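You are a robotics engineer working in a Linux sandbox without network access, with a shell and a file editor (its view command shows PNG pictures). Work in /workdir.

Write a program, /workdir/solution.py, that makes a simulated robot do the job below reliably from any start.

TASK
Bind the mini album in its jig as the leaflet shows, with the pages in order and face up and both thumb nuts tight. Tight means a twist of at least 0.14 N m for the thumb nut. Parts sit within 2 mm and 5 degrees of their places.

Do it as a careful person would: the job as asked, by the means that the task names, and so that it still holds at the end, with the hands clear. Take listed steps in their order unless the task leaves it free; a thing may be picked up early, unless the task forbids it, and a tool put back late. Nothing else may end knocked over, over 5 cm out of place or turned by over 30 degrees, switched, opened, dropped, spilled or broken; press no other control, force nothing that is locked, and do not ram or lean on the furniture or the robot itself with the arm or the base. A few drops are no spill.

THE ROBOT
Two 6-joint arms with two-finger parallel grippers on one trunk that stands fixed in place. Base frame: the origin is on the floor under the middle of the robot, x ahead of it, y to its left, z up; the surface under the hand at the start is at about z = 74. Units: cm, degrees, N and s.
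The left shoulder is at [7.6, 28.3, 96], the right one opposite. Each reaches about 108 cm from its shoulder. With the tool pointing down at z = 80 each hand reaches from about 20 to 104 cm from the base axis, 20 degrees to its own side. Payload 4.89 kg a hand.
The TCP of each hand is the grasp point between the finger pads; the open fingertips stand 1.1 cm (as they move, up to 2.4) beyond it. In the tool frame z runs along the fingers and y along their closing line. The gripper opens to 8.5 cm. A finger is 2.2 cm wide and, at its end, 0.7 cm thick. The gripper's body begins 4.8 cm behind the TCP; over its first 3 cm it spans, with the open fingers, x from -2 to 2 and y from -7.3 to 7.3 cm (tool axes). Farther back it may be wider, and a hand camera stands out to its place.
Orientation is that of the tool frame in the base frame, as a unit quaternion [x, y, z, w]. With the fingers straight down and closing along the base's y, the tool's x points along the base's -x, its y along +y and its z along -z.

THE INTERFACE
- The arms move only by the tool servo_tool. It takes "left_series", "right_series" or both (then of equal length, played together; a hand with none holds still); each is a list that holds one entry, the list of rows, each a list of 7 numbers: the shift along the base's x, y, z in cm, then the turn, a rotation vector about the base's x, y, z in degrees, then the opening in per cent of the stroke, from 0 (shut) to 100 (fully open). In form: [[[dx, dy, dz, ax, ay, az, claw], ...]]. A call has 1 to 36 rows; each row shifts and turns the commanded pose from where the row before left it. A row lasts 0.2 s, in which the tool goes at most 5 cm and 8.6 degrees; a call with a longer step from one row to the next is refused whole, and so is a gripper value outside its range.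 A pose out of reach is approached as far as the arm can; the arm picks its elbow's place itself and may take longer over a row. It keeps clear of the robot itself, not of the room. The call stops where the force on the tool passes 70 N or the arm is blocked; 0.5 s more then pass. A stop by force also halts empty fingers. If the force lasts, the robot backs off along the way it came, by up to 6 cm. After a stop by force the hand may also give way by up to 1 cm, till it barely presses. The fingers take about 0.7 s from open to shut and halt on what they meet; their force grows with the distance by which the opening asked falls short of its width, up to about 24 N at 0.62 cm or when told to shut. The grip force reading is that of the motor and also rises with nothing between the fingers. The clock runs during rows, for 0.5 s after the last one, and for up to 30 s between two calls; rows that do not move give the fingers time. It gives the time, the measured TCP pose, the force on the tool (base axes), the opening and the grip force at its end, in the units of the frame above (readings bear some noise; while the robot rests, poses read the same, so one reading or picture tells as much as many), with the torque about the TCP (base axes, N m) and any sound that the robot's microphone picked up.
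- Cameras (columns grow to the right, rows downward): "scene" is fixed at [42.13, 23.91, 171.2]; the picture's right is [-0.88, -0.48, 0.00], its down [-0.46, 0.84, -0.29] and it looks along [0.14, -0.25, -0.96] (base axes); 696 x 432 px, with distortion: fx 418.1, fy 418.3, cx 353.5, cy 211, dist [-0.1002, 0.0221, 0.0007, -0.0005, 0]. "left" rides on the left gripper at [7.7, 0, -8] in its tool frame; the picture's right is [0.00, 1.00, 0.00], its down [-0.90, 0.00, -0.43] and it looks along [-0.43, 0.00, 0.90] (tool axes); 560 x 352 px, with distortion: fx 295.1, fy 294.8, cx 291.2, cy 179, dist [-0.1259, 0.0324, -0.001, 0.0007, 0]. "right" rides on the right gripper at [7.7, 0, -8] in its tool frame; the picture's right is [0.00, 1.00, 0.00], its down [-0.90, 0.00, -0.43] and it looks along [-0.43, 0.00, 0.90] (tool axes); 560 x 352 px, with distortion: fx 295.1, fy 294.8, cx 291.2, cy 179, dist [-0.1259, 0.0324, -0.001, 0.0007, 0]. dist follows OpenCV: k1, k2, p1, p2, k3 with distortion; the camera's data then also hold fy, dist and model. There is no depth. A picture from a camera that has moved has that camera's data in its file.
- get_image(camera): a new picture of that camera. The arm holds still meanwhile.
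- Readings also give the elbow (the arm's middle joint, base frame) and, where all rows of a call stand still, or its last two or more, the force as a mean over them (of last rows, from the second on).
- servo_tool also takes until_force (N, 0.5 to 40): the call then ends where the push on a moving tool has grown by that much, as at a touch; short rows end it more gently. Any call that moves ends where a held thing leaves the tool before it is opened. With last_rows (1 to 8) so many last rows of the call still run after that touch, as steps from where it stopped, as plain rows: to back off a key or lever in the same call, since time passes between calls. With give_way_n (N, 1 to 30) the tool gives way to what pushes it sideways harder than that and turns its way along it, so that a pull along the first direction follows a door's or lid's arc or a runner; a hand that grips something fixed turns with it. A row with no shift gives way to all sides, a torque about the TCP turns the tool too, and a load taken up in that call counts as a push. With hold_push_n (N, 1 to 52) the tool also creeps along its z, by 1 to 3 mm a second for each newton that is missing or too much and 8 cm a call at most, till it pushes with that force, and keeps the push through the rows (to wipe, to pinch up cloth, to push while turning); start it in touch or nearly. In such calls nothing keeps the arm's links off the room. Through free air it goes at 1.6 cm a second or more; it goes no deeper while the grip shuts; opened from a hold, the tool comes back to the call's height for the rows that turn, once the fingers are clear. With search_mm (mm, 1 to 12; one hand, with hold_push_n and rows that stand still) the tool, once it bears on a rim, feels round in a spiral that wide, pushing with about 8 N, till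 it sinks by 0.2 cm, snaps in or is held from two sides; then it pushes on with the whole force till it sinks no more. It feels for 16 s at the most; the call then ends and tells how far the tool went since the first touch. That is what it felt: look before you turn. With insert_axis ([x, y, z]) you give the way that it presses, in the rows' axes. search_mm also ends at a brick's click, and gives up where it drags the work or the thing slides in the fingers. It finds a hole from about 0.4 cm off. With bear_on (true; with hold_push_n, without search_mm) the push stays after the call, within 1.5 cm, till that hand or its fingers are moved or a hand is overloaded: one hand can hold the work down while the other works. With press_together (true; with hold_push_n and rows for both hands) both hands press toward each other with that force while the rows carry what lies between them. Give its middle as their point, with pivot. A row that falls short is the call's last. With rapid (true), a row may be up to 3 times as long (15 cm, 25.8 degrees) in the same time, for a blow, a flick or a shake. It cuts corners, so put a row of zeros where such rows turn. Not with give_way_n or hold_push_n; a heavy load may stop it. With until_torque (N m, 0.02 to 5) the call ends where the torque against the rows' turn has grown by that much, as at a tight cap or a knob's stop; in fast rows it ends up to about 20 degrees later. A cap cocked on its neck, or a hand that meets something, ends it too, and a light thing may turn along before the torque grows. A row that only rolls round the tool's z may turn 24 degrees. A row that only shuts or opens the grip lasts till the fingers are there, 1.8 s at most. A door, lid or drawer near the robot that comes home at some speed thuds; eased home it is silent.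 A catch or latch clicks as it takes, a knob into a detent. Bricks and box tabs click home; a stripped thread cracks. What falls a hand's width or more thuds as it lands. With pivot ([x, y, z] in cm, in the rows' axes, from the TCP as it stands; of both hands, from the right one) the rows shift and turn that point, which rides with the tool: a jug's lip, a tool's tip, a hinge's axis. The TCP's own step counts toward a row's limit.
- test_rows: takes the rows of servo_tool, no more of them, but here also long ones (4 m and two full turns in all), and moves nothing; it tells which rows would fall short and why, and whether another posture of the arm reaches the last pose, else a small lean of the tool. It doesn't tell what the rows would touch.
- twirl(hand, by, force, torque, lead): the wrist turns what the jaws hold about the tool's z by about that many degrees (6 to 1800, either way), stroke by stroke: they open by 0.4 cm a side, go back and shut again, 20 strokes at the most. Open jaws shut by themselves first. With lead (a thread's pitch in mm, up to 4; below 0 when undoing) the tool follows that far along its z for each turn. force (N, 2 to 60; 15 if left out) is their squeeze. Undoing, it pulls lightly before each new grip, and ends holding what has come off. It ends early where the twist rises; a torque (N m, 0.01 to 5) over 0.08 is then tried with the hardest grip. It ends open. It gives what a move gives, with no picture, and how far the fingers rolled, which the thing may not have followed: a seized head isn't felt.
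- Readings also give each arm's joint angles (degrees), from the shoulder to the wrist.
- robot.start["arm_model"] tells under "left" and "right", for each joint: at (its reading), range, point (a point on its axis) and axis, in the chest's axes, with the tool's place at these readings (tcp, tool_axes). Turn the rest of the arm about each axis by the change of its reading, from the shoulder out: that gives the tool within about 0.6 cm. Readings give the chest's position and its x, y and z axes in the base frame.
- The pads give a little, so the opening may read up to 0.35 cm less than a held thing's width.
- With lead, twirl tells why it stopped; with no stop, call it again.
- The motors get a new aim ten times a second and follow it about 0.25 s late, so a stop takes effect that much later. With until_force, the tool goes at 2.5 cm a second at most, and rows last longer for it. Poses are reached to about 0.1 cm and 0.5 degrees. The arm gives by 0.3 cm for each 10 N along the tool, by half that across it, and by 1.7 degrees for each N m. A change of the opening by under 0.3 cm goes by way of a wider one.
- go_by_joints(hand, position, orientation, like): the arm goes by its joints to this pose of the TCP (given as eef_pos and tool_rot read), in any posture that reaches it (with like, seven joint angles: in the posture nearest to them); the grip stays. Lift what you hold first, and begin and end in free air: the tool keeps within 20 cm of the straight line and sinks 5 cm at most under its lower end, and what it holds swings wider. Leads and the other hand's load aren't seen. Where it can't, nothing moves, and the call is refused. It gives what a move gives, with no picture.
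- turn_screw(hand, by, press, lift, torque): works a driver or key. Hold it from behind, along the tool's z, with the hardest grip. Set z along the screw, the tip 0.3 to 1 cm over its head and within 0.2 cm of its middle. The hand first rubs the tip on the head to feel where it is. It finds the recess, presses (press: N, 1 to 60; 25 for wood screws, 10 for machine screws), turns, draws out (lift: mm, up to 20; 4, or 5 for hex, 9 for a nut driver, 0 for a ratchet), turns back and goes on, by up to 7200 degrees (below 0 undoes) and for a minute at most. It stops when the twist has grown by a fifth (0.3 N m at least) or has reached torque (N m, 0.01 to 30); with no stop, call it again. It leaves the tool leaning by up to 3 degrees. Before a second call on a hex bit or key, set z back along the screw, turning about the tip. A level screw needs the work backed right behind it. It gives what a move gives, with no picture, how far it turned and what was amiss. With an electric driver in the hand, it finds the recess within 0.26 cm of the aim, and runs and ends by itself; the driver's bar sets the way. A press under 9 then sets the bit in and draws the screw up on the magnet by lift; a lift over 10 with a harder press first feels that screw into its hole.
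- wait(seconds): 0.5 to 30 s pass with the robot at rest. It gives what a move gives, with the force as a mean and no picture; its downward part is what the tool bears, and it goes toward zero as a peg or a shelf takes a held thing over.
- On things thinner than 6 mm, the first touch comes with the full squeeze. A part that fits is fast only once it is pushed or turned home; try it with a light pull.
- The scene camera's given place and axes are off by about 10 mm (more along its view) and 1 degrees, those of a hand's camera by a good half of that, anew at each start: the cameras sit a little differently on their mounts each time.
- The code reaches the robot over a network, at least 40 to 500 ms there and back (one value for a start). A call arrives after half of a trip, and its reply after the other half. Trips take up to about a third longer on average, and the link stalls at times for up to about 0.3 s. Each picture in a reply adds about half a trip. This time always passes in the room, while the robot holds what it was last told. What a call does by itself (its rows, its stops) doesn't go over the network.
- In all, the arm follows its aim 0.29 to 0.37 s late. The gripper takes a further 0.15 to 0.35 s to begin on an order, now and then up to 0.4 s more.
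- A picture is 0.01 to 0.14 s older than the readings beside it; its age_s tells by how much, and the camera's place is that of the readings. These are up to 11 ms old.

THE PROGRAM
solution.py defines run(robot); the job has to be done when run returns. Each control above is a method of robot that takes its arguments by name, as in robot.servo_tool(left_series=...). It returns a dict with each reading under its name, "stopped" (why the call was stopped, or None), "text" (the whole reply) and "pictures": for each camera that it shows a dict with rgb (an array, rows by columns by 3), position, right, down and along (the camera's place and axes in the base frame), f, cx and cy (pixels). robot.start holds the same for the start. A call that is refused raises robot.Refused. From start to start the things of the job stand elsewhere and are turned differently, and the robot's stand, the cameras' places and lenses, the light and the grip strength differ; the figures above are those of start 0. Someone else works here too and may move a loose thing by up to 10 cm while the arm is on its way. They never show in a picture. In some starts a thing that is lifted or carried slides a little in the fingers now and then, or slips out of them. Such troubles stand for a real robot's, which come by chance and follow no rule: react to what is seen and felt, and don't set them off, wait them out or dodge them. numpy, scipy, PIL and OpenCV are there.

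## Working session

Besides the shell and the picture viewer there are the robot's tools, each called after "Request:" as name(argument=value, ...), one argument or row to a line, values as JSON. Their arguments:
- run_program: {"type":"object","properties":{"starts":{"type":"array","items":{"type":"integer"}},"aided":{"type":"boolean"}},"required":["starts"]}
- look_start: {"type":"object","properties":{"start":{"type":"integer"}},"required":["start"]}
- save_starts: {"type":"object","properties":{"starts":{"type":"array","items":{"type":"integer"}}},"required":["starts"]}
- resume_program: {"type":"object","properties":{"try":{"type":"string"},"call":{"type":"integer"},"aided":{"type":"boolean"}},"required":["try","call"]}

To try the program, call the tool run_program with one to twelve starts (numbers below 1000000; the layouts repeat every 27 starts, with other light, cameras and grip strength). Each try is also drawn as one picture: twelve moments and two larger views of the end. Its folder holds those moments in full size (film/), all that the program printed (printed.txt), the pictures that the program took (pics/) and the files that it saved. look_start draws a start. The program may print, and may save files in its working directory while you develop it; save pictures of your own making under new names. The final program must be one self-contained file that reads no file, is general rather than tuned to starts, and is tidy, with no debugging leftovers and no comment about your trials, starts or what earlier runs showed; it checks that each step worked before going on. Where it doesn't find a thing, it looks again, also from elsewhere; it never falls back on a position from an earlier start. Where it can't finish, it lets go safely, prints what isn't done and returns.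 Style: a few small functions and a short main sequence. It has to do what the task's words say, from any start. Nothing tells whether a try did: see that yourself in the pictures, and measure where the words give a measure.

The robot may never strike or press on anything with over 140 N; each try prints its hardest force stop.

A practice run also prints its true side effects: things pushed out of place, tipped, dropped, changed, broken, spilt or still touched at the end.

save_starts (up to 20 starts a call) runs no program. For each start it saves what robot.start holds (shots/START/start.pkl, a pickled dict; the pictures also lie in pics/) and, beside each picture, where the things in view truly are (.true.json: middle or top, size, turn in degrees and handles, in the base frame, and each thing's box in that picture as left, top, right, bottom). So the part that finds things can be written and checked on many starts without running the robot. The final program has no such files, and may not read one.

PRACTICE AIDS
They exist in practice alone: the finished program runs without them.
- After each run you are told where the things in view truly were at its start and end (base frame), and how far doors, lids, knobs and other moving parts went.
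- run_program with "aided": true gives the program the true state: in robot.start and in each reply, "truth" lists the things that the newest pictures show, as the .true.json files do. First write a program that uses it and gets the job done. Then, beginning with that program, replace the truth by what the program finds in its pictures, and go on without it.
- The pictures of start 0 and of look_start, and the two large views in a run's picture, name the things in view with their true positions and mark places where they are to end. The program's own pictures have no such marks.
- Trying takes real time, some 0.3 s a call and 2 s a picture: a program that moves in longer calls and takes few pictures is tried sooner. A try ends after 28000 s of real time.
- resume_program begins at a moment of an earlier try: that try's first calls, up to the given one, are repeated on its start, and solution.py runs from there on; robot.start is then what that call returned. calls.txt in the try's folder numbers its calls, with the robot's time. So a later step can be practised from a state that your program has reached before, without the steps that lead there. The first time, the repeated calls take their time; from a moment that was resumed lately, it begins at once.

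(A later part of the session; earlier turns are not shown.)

```bash
cd /workdir; head -c 29000 src/d_job.py
```

```text
# ---------------------------------------------------------------- finding things

TRAVEL_Z = 83.0     # TCP height at which empty fingers pass over the posts
SPARE_REACH = 1.2
ATTEMPTS = 8


def note(*words):
    pass


class Bench:
    """What is known of the work: the jig, the stack in it and where loose parts were last seen."""

    def __init__(self, robot):
        self.robot = robot
        self.hands = [Hand(robot, "right"), Hand(robot, "left")]
        self.jig = None
        self.board = {}     # the back board's pose as each hand's camera measures it
        self.stack = []
        self.nuts_on = []
        self.seen = {kind: [] for kind in (*LEAFLET_ORDER, NUT)}
        self.overviews = []
        self.busy = None

    def use(self, hand):
        """Clears the other hand out of the way."""
        if self.busy is not hand:
            park(self.hands[self.hands[0] is hand])
        self.busy = hand

    def top(self, hand):
        """The top face of the stack."""
        return raised(self.board[hand], sum(part.thickness for part in self.stack))

    def seat(self, hand, kind):
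        """Where the next part is to lie."""
        return self.top(hand) @ pose((0, BOARD.hole_y - kind.hole_y, kind.thickness))

    def table(self, hand):
        return self.board[hand][2, 3] - BOARD.thickness - REST_HEIGHT

    def post_top(self, hand):
        return self.board[hand][2, 3] + POST_HEIGHT

    def on_tip(self, hand, post):
        """The pose of a nut that just touches the tip of a post (0 or 1)."""
        return self.board[hand] @ pose(holes(BOARD)[post] + (0, 0, POST_HEIGHT + NUT.thickness))

    def on_cover(self, hand, post):
        return self.top(hand) @ pose(holes(BOARD)[post] + (0, 0, NUT.thickness))

    def is_loose(self, kind, part):
        """Whether a sighting lies on the mat's part of the table and is not something already bound."""
        ahead, aside = part[:2, 3] - self.jig[:2, 3]
        if not (-22 < ahead < 22.5 and abs(aside) < 42):
            return False
        if kind is NUT:
            return all(apart(part, done) > 3.0 for done in self.nuts_on)
        if kind is SPACER and self.stack[-1:] == [SPACER]:
            return apart(part, self.jig @ pose((0, BOARD.hole_y, 0))) > 1.5
        return True


def travel(hand, goal, opening=None):
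    """Moves the empty hand to a pose, rising over the work on the way."""
    way = [goal]
    if apart(hand.aim, goal) > 1.0 or abs(yaw_of(goal @ inverse(hand.aim))) > 10:
        ends = [raised(end, max(0.0, TRAVEL_Z - end[2, 3])) for end in (hand.aim, goal)]
        way = [end for end, low in zip(ends, (hand.aim, goal)) if low[2, 3] < TRAVEL_Z - 0.5] + way
    if not hand.move(*way, opening=opening, step=4.5, still=1):
        raise Trouble(f"the {hand.side} arm was stopped on its way: {hand.stopped}")


def park(hand):
    travel(hand, level((52, 36 * hand.sign, 97), 0) @ FINGERS_DOWN)


def view(hand, target, yaw, height, tilt=0.0):
    """A tool pose from which the hand's camera sees a point."""
    tool = level(np.add(target, (0, 0, height)), yaw) @ FINGERS_DOWN
    return hand.leaned(turned(tool, tilt * tool[:3, 1], target), target)


def scene_shot(bench):
    shot = Shot(bench.robot.get_image(camera="scene")["pictures"]["scene"])
    shot.balance_on_mat(*(((75, 0), 25) if bench.jig is None else (bench.jig[:2, 3], 15)))
    return shot


def find_jig(bench):
    """Looks with the scene camera, then with the arms drawn aside, then with each hand from above."""
    def shots():
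        yield scene_shot(bench)
        for hand in bench.hands:
            park(hand)
        yield scene_shot(bench)
        for hand in bench.hands:
            bench.use(hand)
            travel(hand, view(hand, (72, 10 * hand.sign, TABLE_Z), 0, 28), STROKE)
            shot = hand.look()
            shot.balance_on_mat((75, 0), 25)
            yield shot

    for shot in shots():
        found = match(shot, BOARD, level((75, 0, TABLE_Z + REST_HEIGHT + BOARD.thickness), 0), 35, least=0.55)
        if found:
            return found[0][1]
    raise Trouble("the jig with the back board was not found")


def measure_jig(bench, hand):
    """Views the back board from several sides; that gives its pose and the true place of the hand's camera."""
    bench.use(hand)
    own = -90 * hand.sign
    for extra in (0, 2):
        shots, boards = [], []
        for aside, yaw, height, tilt in ((12, 0, 15, 8), (-5, 0, 10, 0), (0, -0.7 * own, 8, 0), (0, 0, 8, 24),
                                         (5, 0, 7, 0), (0, own / 2, 8, -12), (0, own, 10, 22), (0, own, 7, 0)):
            centre = bench.jig[:3, 3]
            travel(hand, view(hand, centre + (0, aside * hand.sign, 0), yaw, height + extra, tilt), STROKE)
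            shot = hand.look()
            if not shots:
                shot.balance_on_mat(centre, 15)
                hand.gain = shot.gain
            found = match(shot, BOARD, level(centre, 0), 6, least=0.5)
            if found:
                shots.append(shot)
                boards.append(found[0][1])
        if len(shots) < 7:
            continue
        first = holes_first(shots[-1], BOARD, refine(shots[-1], BOARD, boards[-1], (2, 2, 1, 2, 2, 5))[0])
        boards = [board if board[:3, 0] @ first[:3, 0] > 0 else board @ level((0, 0, 0), 180) for board in boards]
        hand.mount, board, error = calibrate(shots, boards)
        note("mount", hand.side, V(inverse(CAMERA_MOUNT) @ hand.mount), P(board), round(error, 2))
        if error < 0.6:
            bench.jig = bench.board[hand] = board
            return
    raise Trouble(f"the {hand.side} camera could not measure the jig")


def sightings(bench, shot, kind):
    plane = level((*bench.jig[:2, 3], TABLE_Z + 1.4), 0)
    return [part for _, part in match(shot, kind, plane, 42, least=0.45) if bench.is_loose(kind, part)]


def overview(bench, hand, ahead, aside, height):
    bench.use(hand)
    travel(hand, view(hand, bench.jig[:3, 3] + (ahead, aside * hand.sign, 0), 0, height), STROKE)
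    return hand.look()


def guesses(bench, kind):
    """Places to look for a part: where it was last seen, then what new pictures from several places show."""
    while bench.seen[kind]:
        yield bench.seen[kind].pop(0)
    first = bench.busy or bench.hands[0]
    for place in ((-10, 14, 24), (5, 14, 20), (8, 2, 14), (8, 26, 14), (-12, 26, 14), (-14, 2, 14)):
        for hand in sorted(bench.hands, key=lambda hand: hand is not first):
            yield from sightings(bench, overview(bench, hand, *place), kind)


def survey(bench):
    """Measures the jig with both hands and notes where the loose parts lie."""
    bench.jig = find_jig(bench)
    for hand in bench.hands[::-1]:
        measure_jig(bench, hand)
        for place in ((5, 17, 20), (-11, 14, 24)):
            bench.overviews.append(overview(bench, hand, *place))
            for kind, known in bench.seen.items():
                if len(known) < (LEAFLET_ORDER + (NUT, NUT)).count(kind) or kind in (SPACER, NUT):
                    known += [part for part in sightings(bench, bench.overviews[-1], kind)
                              if part[1, 3] * hand.sign > -8 and all(apart(part, other) > 3 for other in known)]
    bench.seen[SPACER].sort(key=lambda part: -part[0, 3])
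    for kind, known in bench.seen.items():
        note(kind.name, *map(P, known))


def reach_over(hand, part):
    """By how much the arm could still stretch with its fingers pointing down just above a part."""
    return hand.spare_reach(level(part[:3, 3] + (0, 0, 3.5), 0) @ FINGERS_DOWN)


def grip_yaw(bench, hand, part):
    """The tool's yaw that shuts the fingers across a part, with the camera on the hand's own side at the jig."""
    return yaw_of(part) + (180 if np.sin(np.radians(yaw_of(bench.jig))) * hand.sign > 0 else 0)


def upright_spacer(bench, part):
    """A spacer is the same from both ends: take it the way round that lies nearer to the jig's."""
    return part if part[:3, 0] @ bench.jig[:3, 0] > 0 else part @ level((0, 0, 0), 180)


def best_match(bench, shot, kind, target):
    """The sighting of a loose part that fits best and lies nearest to where it is expected."""
    expected = level(target, 0)
    found = [fit for fit in match(shot, kind, expected, 11, least=0.35) if bench.is_loose(kind, fit[1])]
    return max(found, key=lambda fit: fit[0] - 0.1 * apart(fit[1], expected))[1] if found else None


def locate_flat(bench, hand, kind, guess):
    """Measures a loose page, spacer or cover from close by. Gives None if it is not there."""
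    table = bench.table(hand)
    for _ in range(3):
        guess = upright_spacer(bench, guess) if kind is SPACER else guess
        target = (*guess[:2, 3], table + REST_HEIGHT + kind.thickness)
        travel(hand, view(hand, target, grip_yaw(bench, hand, guess), 7), min(STROKE, kind.width + 3.0))
        shot = hand.look()
        part = best_match(bench, shot, kind, target)
        if part is None:
            return None
        part, agree = measure(shot, kind, part, (0.8, 0.8, 1.4, 20, 10, 6))
        part = holes_first(shot, kind, part) if kind is PINK else upright_spacer(bench, part) if kind is SPACER else part
        if apart(part, guess) < 3.0 and part[:3, 0] @ guess[:3, 0] > 0.9:
            break
        guess = part
    for top in (table + kind.thickness, target[2]):
        if abs(part[2, 3] - top) < 0.3 and tilt_of(part) < 3:
            part, agree = refine(shot, kind, level((*part[:2, 3], top), yaw_of(part)), (1, 1, 0.01, 0.01, 0.01, 5), (4, 2.5))
    fit = fitness(shot, kind, [part])[0]
    note("look", kind.name, P(part), round(agree, 2), round(float(fit), 2))
    above_table = apply(part, outline(kind)[0])[:, 2].min() > table - 0.2
    return part if agree > (0.7 if kind is SPACER else 0.5) and fit > 0.55 and above_table else None


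def locate_lying_nut(hand, shots, middle):
    """Measures a nut that lies on its side, with one more look straight at one end."""
    face = lying_nut(shots, middle)
    if silhouette_fit(shots, face) > 0.6:
        middle = apply(face, (0, 0, -NUT.thickness / 2))
        travel(hand, view(hand, middle, heading(-face[:2, 2]), 5, -15), STROKE)
        shots = shots + [hand.look()]
        face = lying_nut(shots, middle)
    note("lying", P(face), round(heading(face[:2, 2])), round(silhouette_fit(shots, face), 2))
    return closed_end(shots[-1], face) if silhouette_fit(shots, face) > 0.6 else None


def locate_nut(bench, hand, guess):
    """Measures a loose nut from two sides, which also gives its height. Gives None if it is not there."""
    shots, tops = [], []
    for aside in (7, 0):
        target = (*guess[:2, 3], bench.table(hand) + NUT.thickness)
        travel(hand, view(hand, np.add(target, (0, aside * hand.sign, 0)), 0, 8), STROKE)
        shots.append(hand.look())
        guess = best_match(bench, shots[-1], NUT, target)
        if guess is None:
            return None
        tops.append(refine(shots[-1], NUT, guess, (1, 1, 1, 0.01, 0.01, 0.01), (8, 4, 2.5))[0][:3, 3])
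    nut, agree = refine(shots[-1], NUT, pose(triangulate(shots, tops)), (1, 1, 0.02, 0.01, 0.01, 0.01), (4, 2.5))
    fit = silhouette_fit(shots, nut)
    note("look", NUT.name, P(nut), round(agree, 2), round(float(fit), 2))
    height = nut[2, 3] - target[2]
    if any(apart(nut, bench.on_tip(hand, post)) < 1.0 for post in (0, 1)):
        return None
    if agree < (0.5 if fit > 0.85 else 0.7) or height < -0.4:
        return locate_lying_nut(hand, shots, nut[:3, 3])
    return closed_end(shots[-1], raised(nut, -height) if height < 0.3 else nut)


def find(bench, kind, preferred=()):
    """A loose part, as measured by the nearer hand or by a preferred one that reaches it.

    A spacer that lies on the album has to be dealt with before any other."""
    on_album = False
    for guess in guesses(bench, kind):
        on_album |= kind is SPACER and apart(guess, bench.jig) < 5
        if on_album and apart(guess, bench.jig) > 7:
            continue
        able = [hand for hand in preferred if reach_over(hand, guess) > SPARE_REACH]
        hand = max(able or bench.hands, key=lambda hand: reach_over(hand, guess))
        bench.use(hand)
        part = locate_nut(bench, hand, guess) if kind is NUT else locate_flat(bench, hand, kind, guess)
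        if part is not None:
            return hand, part
    raise Trouble(f"no loose {kind.name} was found")


def clutter(shots, frame, half_length, half_width):
    """The share of a rectangle on the table that the pictures do not show to be bare mat."""
    x, y = np.meshgrid(np.arange(-half_length, half_length + 0.1, 0.5), np.arange(-half_width, half_width + 0.1, 0.5))
    points = apply(frame, np.stack([x, y, 0 * x], -1))
    shown, taken = False, False
    for shot in shots:
        pixels = shot.project(points)
        shown |= shot.sees(pixels)
        taken |= shot.sees(pixels) & (shot.sample(shot.hsv[..., 0], pixels) < 170)
    return np.mean(taken | ~shown)


def free_spot(bench, hand, kind, takers, attitude):
    """The nearest bare place that the hand reaches in this attitude and at which a taker can point straight down.

    Gives the place and the tool's pose just above it."""
    tips = pose(apply(attitude, (0, 0, fingertip(hand.width))))
    low = raised(attitude, TABLE_Z + 2.0 - lowest_fingertip(attitude, hand.width))
    room = np.array([kind.length, kind.width]) / 2 + ((11, 3) if tilt_of(attitude) > 45 else 2)
    spots = [level((*(bench.jig[:2, 3] + (ahead, aside)), TABLE_Z), yaw_of(bench.jig))
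             for ahead in range(-20, 17, 2) for aside in range(-30, 31, 2)]
    for spot in sorted(spots, key=lambda spot: apart(spot, tips)):
        tool = shifted(low, (*(spot - tips)[:2, 3], 0))
        if (min(hand.spare_reach(tool), max(reach_over(taker, spot) for taker in takers)) > SPARE_REACH + 1.5
                and clutter(bench.overviews, spot, *room) < 0.01):
            return spot, tool
    raise Trouble("there is no free place on the mat")


# ---------------------------------------------------------------- handling parts

DEPTH = 0.4     # of the fingertips below a flat part


def lowest_fingertip(tool, opening):
    corners = [(x, side * (opening / 2 + y), fingertip(opening)) for x in (-1.1, 1.1) for side in (-1, 1) for y in (0, 0.7)]
    return apply(tool, corners)[:, 2].min()


def span_of(kind, part):
    """A part's width as seen from above."""
    return kind.width if kind is NUT else kind.width * np.hypot(*part[:2, 1])


def plan_grip(bench, hand, kind, part):
    """The tool's pose for a flat part, leaned as little as brings both the part and its seat within reach."""
    seat, span = raised(bench.seat(hand, kind), 4.5), span_of(kind, part)
    flat = raised(level(part[:3, 3], yaw_of(part)), -abs(part[2, 1]) * kind.width / 2)
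    straight = level((0, 0, 0), grip_yaw(bench, hand, part) - yaw_of(part)) @ FINGERS_DOWN
    leans = sorted(((roll, pitch) for roll in range(-30, 31, 2) for pitch in range(-20, 21, 2)),
                   key=lambda lean: np.hypot(lean[0] * max(1.0, kind.width / 2.5), lean[1]))
    for roll, pitch in leans:
        grip = pose(rotvec=(roll, pitch, 0)) @ straight
        pads = apply(grip, [(0, side * span / 2, fingertip(span)) for side in (-1, 1)])
        grip = shifted(grip, -pads.mean(0) * (1, 1, 0) - (0, 0, pads[:, 2].mean() + kind.thickness + DEPTH))
        if min(hand.spare_reach(raised(flat @ grip, 2)), hand.spare_reach(seat @ grip)) > SPARE_REACH:
            note("lean", roll, pitch)
            return flat @ grip
    raise Trouble(f"the {kind.name} is out of reach")


def pick(hand, kind, part, tool):
    """Comes down on a part along the fingers, grips it and lifts it clear; gives its pose in the tool's frame."""
    span = span_of(kind, part)
    above = tool @ pose((0, 0, -kind.thickness - DEPTH - 1.0))
    travel(hand, above, span + 1.3)
    hand.home_in(above, 0.15)
    state("above %s" % (hand.tool[:3, 3] - above[:3, 3]), hand)
    if not hand.move(tool, step=0.5, until_force=3):
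        state("touch", hand)
        hand.move(raised(hand.aim, fingertip(span + 0.6) - fingertip(span + 1.3)), opening=span + 0.6, still=1)
        hand.move(tool, step=0.3, until_force=3)
        state("touch again", hand)
    hand.grip(span - 0.8)
    state("grip", hand)
    held = inverse(hand.tool) @ part
    hand.move(raised(hand.aim, 1.5), step=1.0)
    if hand.is_empty() or hand.width > span + 0.5:
        raise Trouble(f"the grip on the {kind.name} failed")
    return held


def carry(hand, kind, goal):
    """Takes the held part to a pose above the posts, staying low until it comes near them."""
    start = hand.aim
    share = max(0.0, 1 - (kind.length / 2 + HOLE_X + 2.5) / max(apart(start, goal), 0.1))
    climb = shifted(start, np.r_[share * (goal - start)[:2, 3], max(0.0, goal[2, 3] - start[2, 3])])
    hand.move(hand.leaned(climb, climb[:3, 3]), goal, step=3.0, still=1)
    state("carried", hand)
    if hand.stopped:
        raise Trouble(f"the {kind.name} did not reach the posts: {hand.stopped}")


def in_hand(hand, kind, held):
    """Measures where the held part sits in the tool's frame; the pads keep it midway between them."""
    if hand.is_empty():
        raise Trouble(f"the {kind.name} has left the fingers")
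    squared = turned(held, (0, 0, -((yaw_of(held) + 90) % 180 - 90)), held[:3, 3])
    shot = hand.look()
    slack = (0.7, 0.2, 0.5, 1.5 * kind.width, 10, 1.5)
    part, agree = measure(shot, kind, shot.tool @ shifted(squared, (0, -held[1, 3], 0)), slack)
    note("held", V(inverse(shot.tool @ held) @ part), round(agree, 2), (inverse(shot.tool) @ part)[:3, 3], hand.width)
    if agree < 0.45:
        raise Trouble(f"the {kind.name} sits badly between the fingers")
    return inverse(shot.tool) @ part


def let_go(hand):
    hand.grip(min(STROKE, hand.width + 1.0))
    hand.move(raised(hand.aim, 3.5), step=1.5)


def lay_down(bench, hand, kind, takers, attitude):
    """Sets what the hand holds down on the mat, within reach of one of the takers, and notes where it is."""
    spot, tool = free_spot(bench, hand, kind, takers, attitude)
    travel(hand, tool)
    hand.move(raised(tool, -3.0), step=0.5, until_force=2.5)
    state("laid", hand)
    let_go(hand)
    bench.seen[kind].insert(0, spot)


def recover(bench, hand, kind, takers):
    """Frees the hand after a mishap. Tells whether it still had the part and has laid it down."""
    try:
        if not hand.is_empty():
            lay_down(bench, hand, kind, takers, hand.aim)
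            return True
    except Trouble as trouble:
        note("TROUBLE", trouble)
        if not hand.is_empty():
            raise
    let_go(hand)
    return False


def look_round(bench, hand, kind):
    """Notes anew where parts of a kind lie, the nearest to the hand first."""
    place = hand.aim
    found = sightings(bench, overview(bench, hand, -3, 10, 20), kind)
    others = [part for part in bench.seen[kind] if all(apart(part, other) > 3 for other in found)]
    bench.seen[kind] = sorted(found, key=lambda part: apart(part, place)) + others


# ---------------------------------------------------------------- pages, spacers and cover

def thread(bench, hand, kind, held):
    """Carries the held part over the posts, lowers it along them and lets go just above its seat."""
    seat = bench.seat(hand, kind)
    entry = raised(seat, bench.post_top(hand) + kind.thickness - seat[2, 3])
    hover = entry @ inverse(held)
    carry(hand, kind, raised(hover, 0.7 + max(0.0, bench.post_top(hand) - lowest_fingertip(hover, kind.width))))
    held = in_hand(hand, kind, held)
    start = hand.leaned(raised(entry, 0.3) @ inverse(held), apply(entry, (0, kind.hole_y, 0.3)), 0.6)
    seated = raised(start, seat[2, 3] - entry[2, 3] - 0.3)
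    obstacle = seat[2, 3] - kind.thickness + (bench.stack[-1].picture_height if bench.stack else 0)
    gap = max(0.1, obstacle + 0.15 - lowest_fingertip(seated, kind.width + 0.5))
    note("gap", round(gap, 2), round(tilt_of(start), 1), round(hand.spare_reach(start), 1))
    if tilt_of(start) > 28 or tilt_of(start @ held) > 6 or gap > entry[2, 3] - seat[2, 3] - 0.35:
        raise Trouble(f"the {kind.name} cannot be threaded in this grip")
    hand.move(start, step=1.0, still=1)
    hand.home_in(start)
    if not hand.work_down(raised(seated, gap)) and hand.tool[2, 3] > start[2, 3] - 0.75:
        raise Trouble(f"the holes of the {kind.name} miss the posts")
    let_go(hand)


def on_posts(bench, hand, kind, part):
    """Whether both holes of a part are at the posts."""
    posts = apply(bench.board[hand], holes(BOARD))
    return np.linalg.norm((apply(part, holes(kind)) - posts)[:, :2], axis=1).max() < 0.5


def press_down(hand, place):
    """Pushes down on a place with the shut fingertips. Tells whether they got down to its height."""
    tool = level(place[:3, 3], yaw_of(place) + 90) @ FINGERS_DOWN @ pose((0, 0, -fingertip(0)))
    tool = hand.leaned(raised(tool, 4.0), place[:3, 3] + (0, 0, 4.0))
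    travel(hand, tool, 0.0)
    home = hand.work_down(raised(tool, place[2, 3] + 0.1 - lowest_fingertip(tool, 0)))
    hand.move(tool, step=1.5)
    return home


def look_at_stack(bench, hand, kind):
    """The pose of the part if it is on both posts, or else None."""
    seat = bench.seat(hand, kind)
    travel(hand, view(hand, seat[:3, 3], 0, 7, -15), STROKE)
    shot = hand.look()
    heights = np.arange(-1.5, 3.0, 0.1)
    fits = fitness(shot, kind, [raised(seat, height) for height in heights])
    height = heights[fits > fits.max() - 0.02].mean()
    note("scan", round(height, 2), round(float(fits.max()), 2))
    if fits.max() > 0.75 and -0.45 < height < 0.25:
        return seat
    part, agree = refine(shot, kind, seat, (0.05, 0.05, 0.5, 5, 5, 1), (8, 4, 2.5))
    if agree < 0.65:
        part, agree = measure(shot, kind, raised(seat, 0.8), (0.3, 0.3, 1.0, 15, 6, 2))
    fit = fitness(shot, kind, [part])[0]
    note("stack", V(inverse(seat) @ part), round(agree, 2), round(float(fit), 2))
    return part if agree > 0.45 and fit > 0.55 and on_posts(bench, hand, kind, part) else None


def settle(bench, hand, kind):
    """Tells whether the part now lies flat on the stack, after pressing it down where it hangs on the posts."""
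    pressed = False
    for _ in range(4):
        part = look_at_stack(bench, hand, kind)
        if part is None:
            return False
        if pressed or apply(part, holes(kind))[:, 2].max() < bench.seat(hand, kind)[2, 3] + 0.38:
            return True
        pressed = press_down(hand, bench.seat(hand, kind) @ pose((0, kind.hole_y, 0)))
    raise Trouble(f"the {kind.name} does not slide down the posts")


def add_to_stack(bench, kind):
    for _ in range(ATTEMPTS):
        hand, part = find(bench, kind)
        try:
            if not on_posts(bench, hand, kind, part):
                thread(bench, hand, kind, pick(hand, kind, part, plan_grip(bench, hand, kind, part)))
        except Trouble as trouble:
            note("TROUBLE", trouble)
            if recover(bench, hand, kind, [hand]):
                continue
        if settle(bench, hand, kind):
            bench.stack.append(kind)
            return
        look_round(bench, hand, kind)
    raise Trouble(f"the {kind.name} did not get onto the posts")


# ---------------------------------------------------------------- thumb nuts

NUT_GRIP = 1.0      # depth of the fingertips below the nut's top
NUT_TORQUE = 0.19   # N m; what is asked of the wrist
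NUT_TIGHT = 0.15    # N m; what will do where the pads slip first
HALF_STROKE = 143   # degrees
NUT_OPEN, NUT_LIGHT = NUT.width + 0.9, NUT.width - 0.35


def nut_tool(nut, yaw=0.0):
    return level(nut[:3, 3] + (0, 0, fingertip(NUT.width) - NUT_GRIP), yaw) @ FINGERS_DOWN


def nut_grip(hand, nut):
    """The tool's pose for a loose nut; for one that is far off it leans away from the shoulder."""
    tips = nut[:3, 3] - (0, 0, NUT_GRIP)
    tool = hand.leaned(nut_tool(nut, heading(hand.outward(nut))), tips, SPARE_REACH)
    return raised(tool, 0.6 * (tips[2] - lowest_fingertip(tool, NUT.width)))


def turn_over(bench, hand, nut, takers):
    """Gives a fallen nut a quarter turn: from its head onto its side, or from its side onto its foot."""
    middle, lying = apply(nut, (0, 0, -NUT.thickness / 2)), tilt_of(nut) > 45
    tool = level(middle, heading(-nut[:2, 2] if lying else hand.outward(nut))) @ FINGERS_DOWN
    tool = hand.leaned(tool @ pose(rotvec=(0, -25, 0)) @ pose((0, 0, 0.4 - fingertip(NUT.width))), middle, SPARE_REACH)
    ground = middle[2] - (NUT.width if lying else NUT.thickness) / 2
    pick(hand, NUT, nut, raised(tool, max(0.0, ground + 0.2 - lowest_fingertip(tool, NUT.width))))
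    lay_down(bench, hand, NUT, takers, level(middle, 90 * hand.sign) @ FINGERS_DOWN @ pose(rotvec=(0, 55, 0)))


def set_on_post(bench, hand, post, held):
    """Lowers the held nut onto a post and starts its thread under a light push. The pads keep it midway between them."""
    on_tip = bench.on_tip(hand, post)
    tool = nut_tool(on_tip) @ pose((-held[0, 3], 0, 0))
    carry(hand, NUT, raised(tool, 1.1))
    hand.home_in(raised(tool, 1.1))
    hand.move(raised(tool, -0.9), step=0.25, until_force=3)
    state("touch %.2f" % (hand.tool[2, 3] - tool[2, 3]), hand)
    if hand.is_empty():
        raise Trouble("the thumb nut has left the fingers")
    hand.roll(hand.middle_yaw - HALF_STROKE, NUT_LIGHT, hold_push_n=2, until_torque=0.1)
    state("sunk %.2f" % (hand.tool[2, 3] - tool[2, 3]), hand)
    let_go(hand)


def run_down(hand):
    """Spins the nut down its thread in long strokes with a light grip, until it begins to bear."""
    for stroke in range(9):
        free = hand.roll(hand.middle_yaw - HALF_STROKE, NUT_LIGHT, until_torque=0.1)
        state("stroke %d yaw %.0f T %s t %.0f" % (stroke, hand.lean_and_yaw(hand.tool)[3], hand.reply[hand.side + "_wrist_torque"], hand.reply["t"]), hand)
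        if not free:
            return
        hand.roll(hand.middle_yaw + HALF_STROKE, NUT_OPEN)


def tighten(hand):
    """Twists the nut by small steps with the hardest grip, lets go and tells whether it took the torque."""
    hand.roll(0, NUT_OPEN)
    hand.grip(0)
    most = 0.0
    for yaw in range(-12, -121, -12):
        free = hand.roll(yaw, 0, step=4.1, until_torque=max(0.03, NUT_TORQUE - hand.twist))
        most = max(most, hand.twist if free else NUT_TORQUE)
        state("twist %d %.2f %d g %s" % (yaw, hand.twist, free, hand.reply[hand.side + "_grasp_force"]), hand)
        if most > NUT_TORQUE - 0.02:
            break
    let_go(hand)
    return most >= NUT_TIGHT


def nudge(hand, edge):
    """Pushes an edge back to its place, with the side of the shut fingers. The edge's x axis points outward."""
    yaw = (yaw_of(edge) + 90) % 180 - 90
    end = hand.leaned(level(edge[:3, 3] + 0.4 * edge[:3, 0], yaw) @ FINGERS_DOWN @ pose((0, 0, -fingertip(0))), edge[:3, 3])
    start = shifted(end, 2.2 * edge[:3, 0])
    travel(hand, raised(start, 3.5), 0.0)
    if hand.move(start, step=0.5, until_force=3):
        hand.move(end, step=0.1, until_force=2.5)
        state("x nudge", hand)
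    hand.move(start, raised(start, 3.5), step=1.0)


def look_at_album(bench, hand, post):
    """A picture of a post, taken once the album lies flat in its jig and rides on none of the corner blocks."""
    cover = bench.top(hand)
    edges = [level((0, 0, 0), yaw) @ pose((size / 2, 0, -1.2)) for yaw, size in
             ((0, COVER.length), (90, COVER.width), (180, COVER.length), (270, COVER.width))]
    for _ in range(4):
        travel(hand, view(hand, bench.on_cover(hand, post)[:3, 3], 0, 4), NUT.width + 3)
        shot = hand.look()
        seen, agree = refine(shot, COVER, cover, (0.3, 0.3, 0.3, 5, 3, 2))
        note("album", V(inverse(cover) @ seen), round(agree, 2))
        if seen[2, 3] < cover[2, 3] + 0.15 or tilt_of(seen) < 2:
            return shot
        nudge(hand, cover @ max(edges, key=lambda edge: (seen @ edge)[2, 3]))
    raise Trouble("the album does not lie flat in its jig")


def nut_gap(bench, hand, post):
    """How far the nut on a post stands above the cover, or None if no nut is seen there."""
    seat, shot = bench.on_cover(hand, post), look_at_album(bench, hand, post)
    nut, agree = refine(shot, NUT, seat, (0.05, 0.05, 0.6, 0.01, 0.01, 0.01))
    note("nut", V(inverse(seat) @ nut), round(agree, 2), fitness(shot, NUT, [nut]))
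    return nut[2, 3] - seat[2, 3] if agree > 0.45 else None


def reach_round(bench, hand, post):
    """Brings the open fingers down round the nut on a post."""
    bench.use(hand)
    tool = nut_tool(bench.on_cover(hand, post))
    travel(hand, raised(tool, 2.0), NUT_OPEN)
    hand.home_in(raised(tool, 2.0), 0.1)
    if not hand.move(tool, step=0.5, until_force=4):
        raise Trouble("the fingers do not pass round the thumb nut")
    hand.home_in(tool, 0.08)


def start_nut(bench, post):
    """Brings a loose nut onto a post. Gives the hand that did it."""
    spare = {hand: hand.spare_rea
```

```bash
cd /workdir; tail -c +28700 src/d_job.py; cat src/e_main.py; cat dev.py; cat full.py; cat exp8.py; cat ed.py; cat sum.py; cat dsum.py; cat off.py
```

```text
tool, 2.0), 0.1)
    if not hand.move(tool, step=0.5, until_force=4):
        raise Trouble("the fingers do not pass round the thumb nut")
    hand.home_in(tool, 0.08)


def start_nut(bench, post):
    """Brings a loose nut onto a post. Gives the hand that did it."""
    spare = {hand: hand.spare_reach(nut_tool(bench.on_tip(hand, post))) for hand in bench.hands}
    turners = [hand for hand in bench.hands if spare[hand] >= min(SPARE_REACH, max(spare.values()))]
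    for _ in range(ATTEMPTS):
        hand, nut = find(bench, NUT, turners)
        try:
            if nut[2, 2] < 0.7:
                turn_over(bench, hand, nut, turners)
                continue
            held = pick(hand, NUT, nut, nut_grip(hand, nut))
            if hand not in turners or tilt_of(hand.aim) > 0.5:
                lay_down(bench, hand, NUT, turners, hand.aim)
                continue
            set_on_post(bench, hand, post, held)
        except Trouble as trouble:
            note("TROUBLE", trouble)
            if recover(bench, hand, NUT, turners):
                continue
        if hand in turners and nut_gap(bench, hand, post) is not None:
            return hand
        look_round(bench, hand, NUT)
    raise Trouble("no thumb nut got onto the post")


def fasten(bench, post):
    """Screws a nut onto a post until it is tight and seen to bear on the cover. Gives the hand that did it."""
    gap = None
    for _ in range(3):
        if gap is None:
            hand = start_nut(bench, post)
        reach_round(bench, hand, post)
        run_down(hand)
        tight = tighten(hand)
        gap = nut_gap(bench, hand, post)
        if tight and gap is not None and gap < 0.2:
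            bench.nuts_on.append(bench.on_cover(hand, post))
            return hand
    raise Trouble("a thumb nut does not get tight")


def retighten(bench, hand, post):
    """The second nut may take load off the first, so that one is tried again."""
    reach_round(bench, hand, post)
    if not tighten(hand):
        raise Trouble("the first thumb nut does not get tight")


# ---------------------------------------------------------------- the job

def clear_away(bench):
    """Lowers anything still held until it bears on something, lets go and draws both hands back."""
    for hand in bench.hands:
        try:
            if hand.width > hand.opening + 0.25:
                hand.move(raised(hand.aim, TABLE_Z - lowest_fingertip(hand.aim, hand.width)), step=0.5, until_force=3)
                let_go(hand)
            park(hand)
        except (Trouble, bench.robot.Refused) as trouble:
            print(f"The {hand.side} hand could not be drawn back: {trouble}")


def run(robot):
    bench = Bench(robot)
    try:
        survey(bench)
        for kind in LEAFLET_ORDER:
            add_to_stack(bench, kind)
        hands = [fasten(bench, post) for post in (0, 1)]
        retighten(bench, hands[0], 0)
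        print("The album is bound and both thumb nuts are tight.")
    except (Trouble, robot.Refused) as trouble:
        missing = [kind.name for kind in (*LEAFLET_ORDER, NUT, NUT)][len(bench.stack) + len(bench.nuts_on):]
        print(f"Stopped because {trouble}. Not done: {', '.join(missing) or 'the last tightening'}.")
    clear_away(bench)


# ---- development only
import pickle as _pk, time as _time, traceback as _tb
np.set_printoptions(precision=2, suppress=True, linewidth=200)
LOG = []
_look = Hand.look
def _look2(self):
    s = _look(self)
    import sys
    LOG.append(dict(who=sys._getframe(1).f_code.co_name, side=self.side, picture=s.picture, tool=s.tool, mount=self.mount, gain=self.gain, width=self.width))
    return s
Hand.look = _look2
def P(f):
    return '[%.2f %.2f %.2f | %.1f t%.1f]' % (*f[:3, 3], yaw_of(f), tilt_of(f))
def V(f):
    return '%s %s' % (f[:3, 3], rotvec_of(f))
NOTES = []
def say(*w): NOTES.append(' '.join(map(str, w)))
def state(tag, h):
    say(tag, h.tool[:3, 3], 'F', h.force, 'w', h.width, (h.stopped or '')[:90])
def save():
    _pk.dump(LOG, open('log.pkl', 'wb')); open('notes.txt', 'w').write('\n'.join(NOTES) + '\n')
def note(*w):
    say(*w)
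    if w[0] == 'TROUBLE': print(str(w[1])[:70])
    if LOG: LOG[-1].setdefault('notes', []).append(' '.join(map(str, w)))

CALLS = [0]
SNAPS = {}
class Counted:
    def __init__(self, robot): self._r = robot; self.start = robot.start; self.Refused = robot.Refused
    def __getattr__(self, name):
        f = getattr(self._r, name)
        def call(**kw):
            CALLS[0] += 1
            return f(**kw)
        return call
def mark(bench, label):
    for o in bench.overviews: o.masks = {}
    ix = {h: i for i, h in enumerate(bench.hands)}
    d = dict(hands=[{k: v for k, v in vars(h).items() if k != 'robot'} for h in bench.hands],
             board={ix[h]: b for h, b in bench.board.items()}, busy=ix.get(bench.busy),
             stack=[k.name for k in bench.stack], seen={k.name: list(v) for k, v in bench.seen.items()},
             rest={k: v for k, v in vars(bench).items() if k not in ('robot', 'hands', 'board', 'busy', 'stack', 'seen', 'overviews')},
             over=[(o.picture, o.tool, o.camera, o.gain, o.hidden) for o in bench.overviews])
    SNAPS[CALLS[0]] = _pk.dumps(d)
    say('MARK', CALLS[0], label)
def restore(robot, run, call):
    d = _pk.loads(_pk.load(open(f'/workdir/runs/{run}/snaps.pkl', 'rb'))[call])
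    CALLS[0] = call
    kinds = {k.name: k for k in (*LEAFLET_ORDER, NUT, BOARD)}
    bench = Bench.__new__(Bench); bench.robot = robot; bench.hands = []
    for v in d['hands']:
        h = Hand.__new__(Hand); vars(h).update(v); h.robot = robot; bench.hands.append(h)
    bench.board = {bench.hands[i]: b for i, b in d['board'].items()}
    bench.busy = None if d['busy'] is None else bench.hands[d['busy']]
    bench.stack = [kinds[n] for n in d['stack']]; bench.seen = {kinds[n]: v for n, v in d['seen'].items()}
    vars(bench).update(d['rest']); bench.overviews = []
    for pic, tool, cam, gain, hid in d['over']:
        o = Shot(pic, cam, gain); o.tool = tool; o.hidden = hid; bench.overviews.append(o)
    return bench
real_run = run
def _marked(f, label):
    def g(bench, *a):
        mark(bench, '%s %s t=%.0f cpu=%.0f' % (label, getattr(a[0], 'name', a[0]), max(h.reply.get('t', 0) for h in bench.hands), _time.process_time()))
        return f(bench, *a)
    return g
add_to_stack, fasten = _marked(add_to_stack, 'add'), _marked(fasten, 'fasten')
def go_on(bench):
    for kind in LEAFLET_ORDER[len(bench.stack):]: add_to_stack(bench, kind)
    hands = [fasten(bench, post) for post in (0, 1)[len(bench.nuts_on):]]
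    clear_away(bench)
def run(robot):
    try: main(Counted(robot))
    except Exception: print(_tb.format_exc())
    finally:
        save(); _pk.dump(SNAPS, open('snaps.pkl', 'wb'))

def main(robot):
    if RESUME: go_on(restore(robot, *RESUME))
    else: real_run(robot)
def main(robot):
    global carry
    rng = np.random.default_rng(int(abs(robot.start['right_eef_pos'][0] * 100 + robot.start['right_force'][0] * 1000)))
    plain = carry; done = set(); holder = {}
    def dropping(hand, kind, goal):
        bench = holder['bench']; key = len(bench.stack) + len(bench.nuts_on)
        if key in done or rng.random() < 0.35:
            done.add(key); return plain(hand, kind, goal)
        done.add(key)
        start = hand.aim
        share = max(0.0, 1 - (kind.length / 2 + HOLE_X + 2.5) / max(apart(start, goal), 0.1))
        climb = shifted(start, np.r_[share * (goal - start)[:2, 3], max(0.0, goal[2, 3] - start[2, 3])])
        climb = hand.leaned(climb, climb[:3, 3])
        rows = hand.rows(start, climb, 3.0) + hand.rows(climb, goal, 3.0)
        n = min(len(rows), int(rng.integers(1, len(rows) + 2)))
        old = hand.opening; rows = rows[:n]
        hand.send(rows); hand.aim = hand.tool
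        hand.grip(min(STROKE, hand.width + 1.5)); hand.grip(old)
        note('x DROP', kind.name, '%.0f %.0f %.0f' % tuple(hand.tool[:3, 3] - bench.jig[:3, 3]))
        raise Trouble('dropped')
    carry = dropping
    init = Bench.__init__
    def init2(self, robot): init(self, robot); holder['bench'] = self
    Bench.__init__ = init2
    if RESUME:
        holder['bench'] = restore(robot, *RESUME); go_on(holder['bench'])
    else: real_run(robot)
def sub(path, old, new):
    s=open(path).read(); assert s.count(old)==1,(path,old,s.count(old)); open(path,'w').write(s.replace(old,new))
def cut(path, start, end, new=''):
    s=open(path).read(); i=s.index(start); j=s.index(end,i) if end else len(s); open(path,'w').write(s[:i]+new+s[j:])
A,B,C,D,M=['/workdir/src/'+n for n in ('a_geom.py','b_vision.py','c_hand.py','d_job.py','e_main.py')]
import sys,re,glob
for r in sorted(glob.glob('/workdir/runs/'+sys.argv[1]+'*')):
    print('==',r.split('/')[-1]); cur=''; odd=False
    full=len(sys.argv)>2
    def flush():
        if cur and (odd or full): print(cur)
    for l in open(r+'/notes.txt'):
        l=l.strip(); n=[float(x) for x in re.findall(r'-?\d+\.?\d*',l)]
        if l.startswith('MARK'): flush(); cur='@%s %s'%(l.split()[1],' '.join(l.split()[2:4])); odd=False; looks=0
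        elif not cur:
            if l.startswith('mount') and n[-1]>0.25: print(l)
        elif l.startswith('look'):
            cur+=' | look [%.1f %.1f %.2f y%.0f t%.0f] a%.2f f%.2f'%tuple(n[-7:]); looks+=1; odd|=n[-2]<0.8 or (looks>1 and 'nut' not in l) or n[-3]>1
        elif l.startswith('held'): cur+=' held %.1f %.1f %.1f r%.0f %.0f a%.2f'%(*n[:5],n[6]); odd|=max(map(abs,n[:3]))>0.3 or n[6]<0.6
        elif l.startswith('gap'): cur+=' gap%.1f t%.0f'%(n[0],n[1])
        elif l.startswith('work'): cur+=' w%.1f'%n[0]
        elif l.startswith('stack'): cur+=' st z%.2f r%.0f %.0f a%.2f f%.2f'%(n[2],n[3],n[4],n[6],n[7]); odd|=n[2]>0.3 or n[6]<0.6 or n[7]<0.65
        elif l.startswith('TROU'): cur+=' !!'+l[8:60]; odd=True
        elif l.startswith('SHORT'): cur+=' SHORT'; odd=True
        elif l.startswith('nut '): cur+=' nut z%.2f a%.2f f%.2f'%(n[2],n[6],n[7]); odd|=n[6]<0.7
        elif l.startswith('twirl'): cur+=' tw%.0f%s'%(n[0],'' if 'rose' in l else '?'+l[-10:]); odd|='rose' not in l or n[0]>100
        elif l.startswith('scan'): cur+=' sc%.2f/%.2f'%(n[0],n[1])
        elif l.startswith('album'): odd|=abs(n[2])>0.12 or max(map(abs,n[3:6]))>1.2; cur+=' alb z%.2f r%.0f %.0f %.0f a%.2f'%(n[2],n[3],n[4],n[5],n[6])
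        elif l.startswith('twist'): cur+=' %.2f%s'%(n[1],'' if n[2] else '!'); odd|=n[0]<-60
        elif l.startswith('stroke'): cur+='.'
        elif l.startswith(('touch','sunk','laid')): cur+=' '+l[:11].split('[')[0].strip(); odd|=l.startswith(('touch [','touch a')) or (l.startswith(('sunk','touch')) and n[0]>-0.35)
        elif l.startswith('x '): cur+=' <'+l[2:]+'>'; odd=True
    flush()
import sys,re,glob,pickle
import numpy as np
for r in sorted(glob.glob('/workdir/runs/'+sys.argv[1]+'*')):
    print('==',r.split('/')[-1]); cur=''; n_look=0; show=False; jig=None
    def flush():
        if show: print(cur, '(%d looks)'%n_look)
    for l in open(r+'/notes.txt'):
        l=l.strip(); n=[float(x) for x in re.findall(r'-?\d+\.?\d*',l)]
        if l.startswith('mount'): jig=np.array(n[6:8])
        elif l.startswith('MARK'): flush(); cur='@%s'%l.split()[1]; show=False; n_look=0
        elif l.startswith('x DROP'): show=True; cur+=' '+l[7:]
        elif show:
            if l.startswith('look'):
                n_look+=1
                if n_look<=int(sys.argv[2]): cur+=' | [%.1f %.1f %.2f y%.0f t%.0f] a%.2f'%(n[-7]-jig[0],n[-6]-jig[1],*n[-5:-1])
            elif n_look<=int(sys.argv[2]):
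                if l.startswith('touch'): cur+=' T%.1f'%n[2] if '[' in l[:14] and 'touch -' not in l and len(n)>3 else ''
                elif l.startswith('grip'): cur+=' g%.1f w%.1f'%(n[2],n[6])
                elif l.startswith('TROU') and 'dropped' not in l: cur+=' !!'
                elif l.startswith('x '): cur+=' <'+l[2:]+'>'
                elif l.startswith('lying'): cur+=' lying'
    flush()
import pickle,glob,sys,time
for _f in sorted(glob.glob('/workdir/src/*.py')): exec(open(_f).read())
from mont import mont
np.set_printoptions(precision=2,suppress=True,linewidth=190)
def P(f): return '[%.2f %.2f %.2f | %.1f t%.1f]' % (*f[:3, 3], yaw_of(f), tilt_of(f))
def V(f): return '%s %s' % (f[:3, 3], rotvec_of(f))
def load(run):
    out=[]
    for e in pickle.load(open(sorted(glob.glob(f'/workdir/runs/{run}*/log.pkl'),key=len)[0],'rb')):
        s=Shot(e['picture'],e['tool']@e['mount'],e['gain']); s.tool=e['tool']; s.hide_fingers(e['width']); s.e=e; out.append(s)
    return out
def draw(s,kind=None,part=None,edges=None,k=2):
    im=cv2.resize(s.picture['rgb'][...,::-1],None,fx=k,fy=k,interpolation=cv2.INTER_CUBIC)
    for c in cv2.findContours(cv2.resize(s.hidden,None,fx=k,fy=k),cv2.RETR_EXTERNAL,cv2.CHAIN_APPROX_SIMPLE)[0]: cv2.polylines(im,[c],True,(255,0,255),1)
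    if part is not None:
        for u in s.project(apply(part,outline(kind)[0])): cv2.circle(im,tuple(np.round((u+.5)*k-.5).astype(int).tolist()),1,(0,255,0),-1)
    if edges is not None:
        for u in edges[1]: cv2.circle(im,tuple(np.round((u+.5)*k-.5).astype(int).tolist()),1,(0,0,255),-1)
    return im
```

```bash
cd /workdir; ls runs | tail -30
```

```text
022_start16
022_start18
022_start2
022_start23
022_start3
022_start5
022_start6
022_start9
023_start3
024_start3
025_start3
026_start3
027_start0
027_start14
027_start18
027_start3
027_start5
027_start9
028_start1
028_start10
028_start12
028_start13
028_start17
028_start19
028_start20
028_start21
028_start23
028_start25
028_start4
028_start6
```

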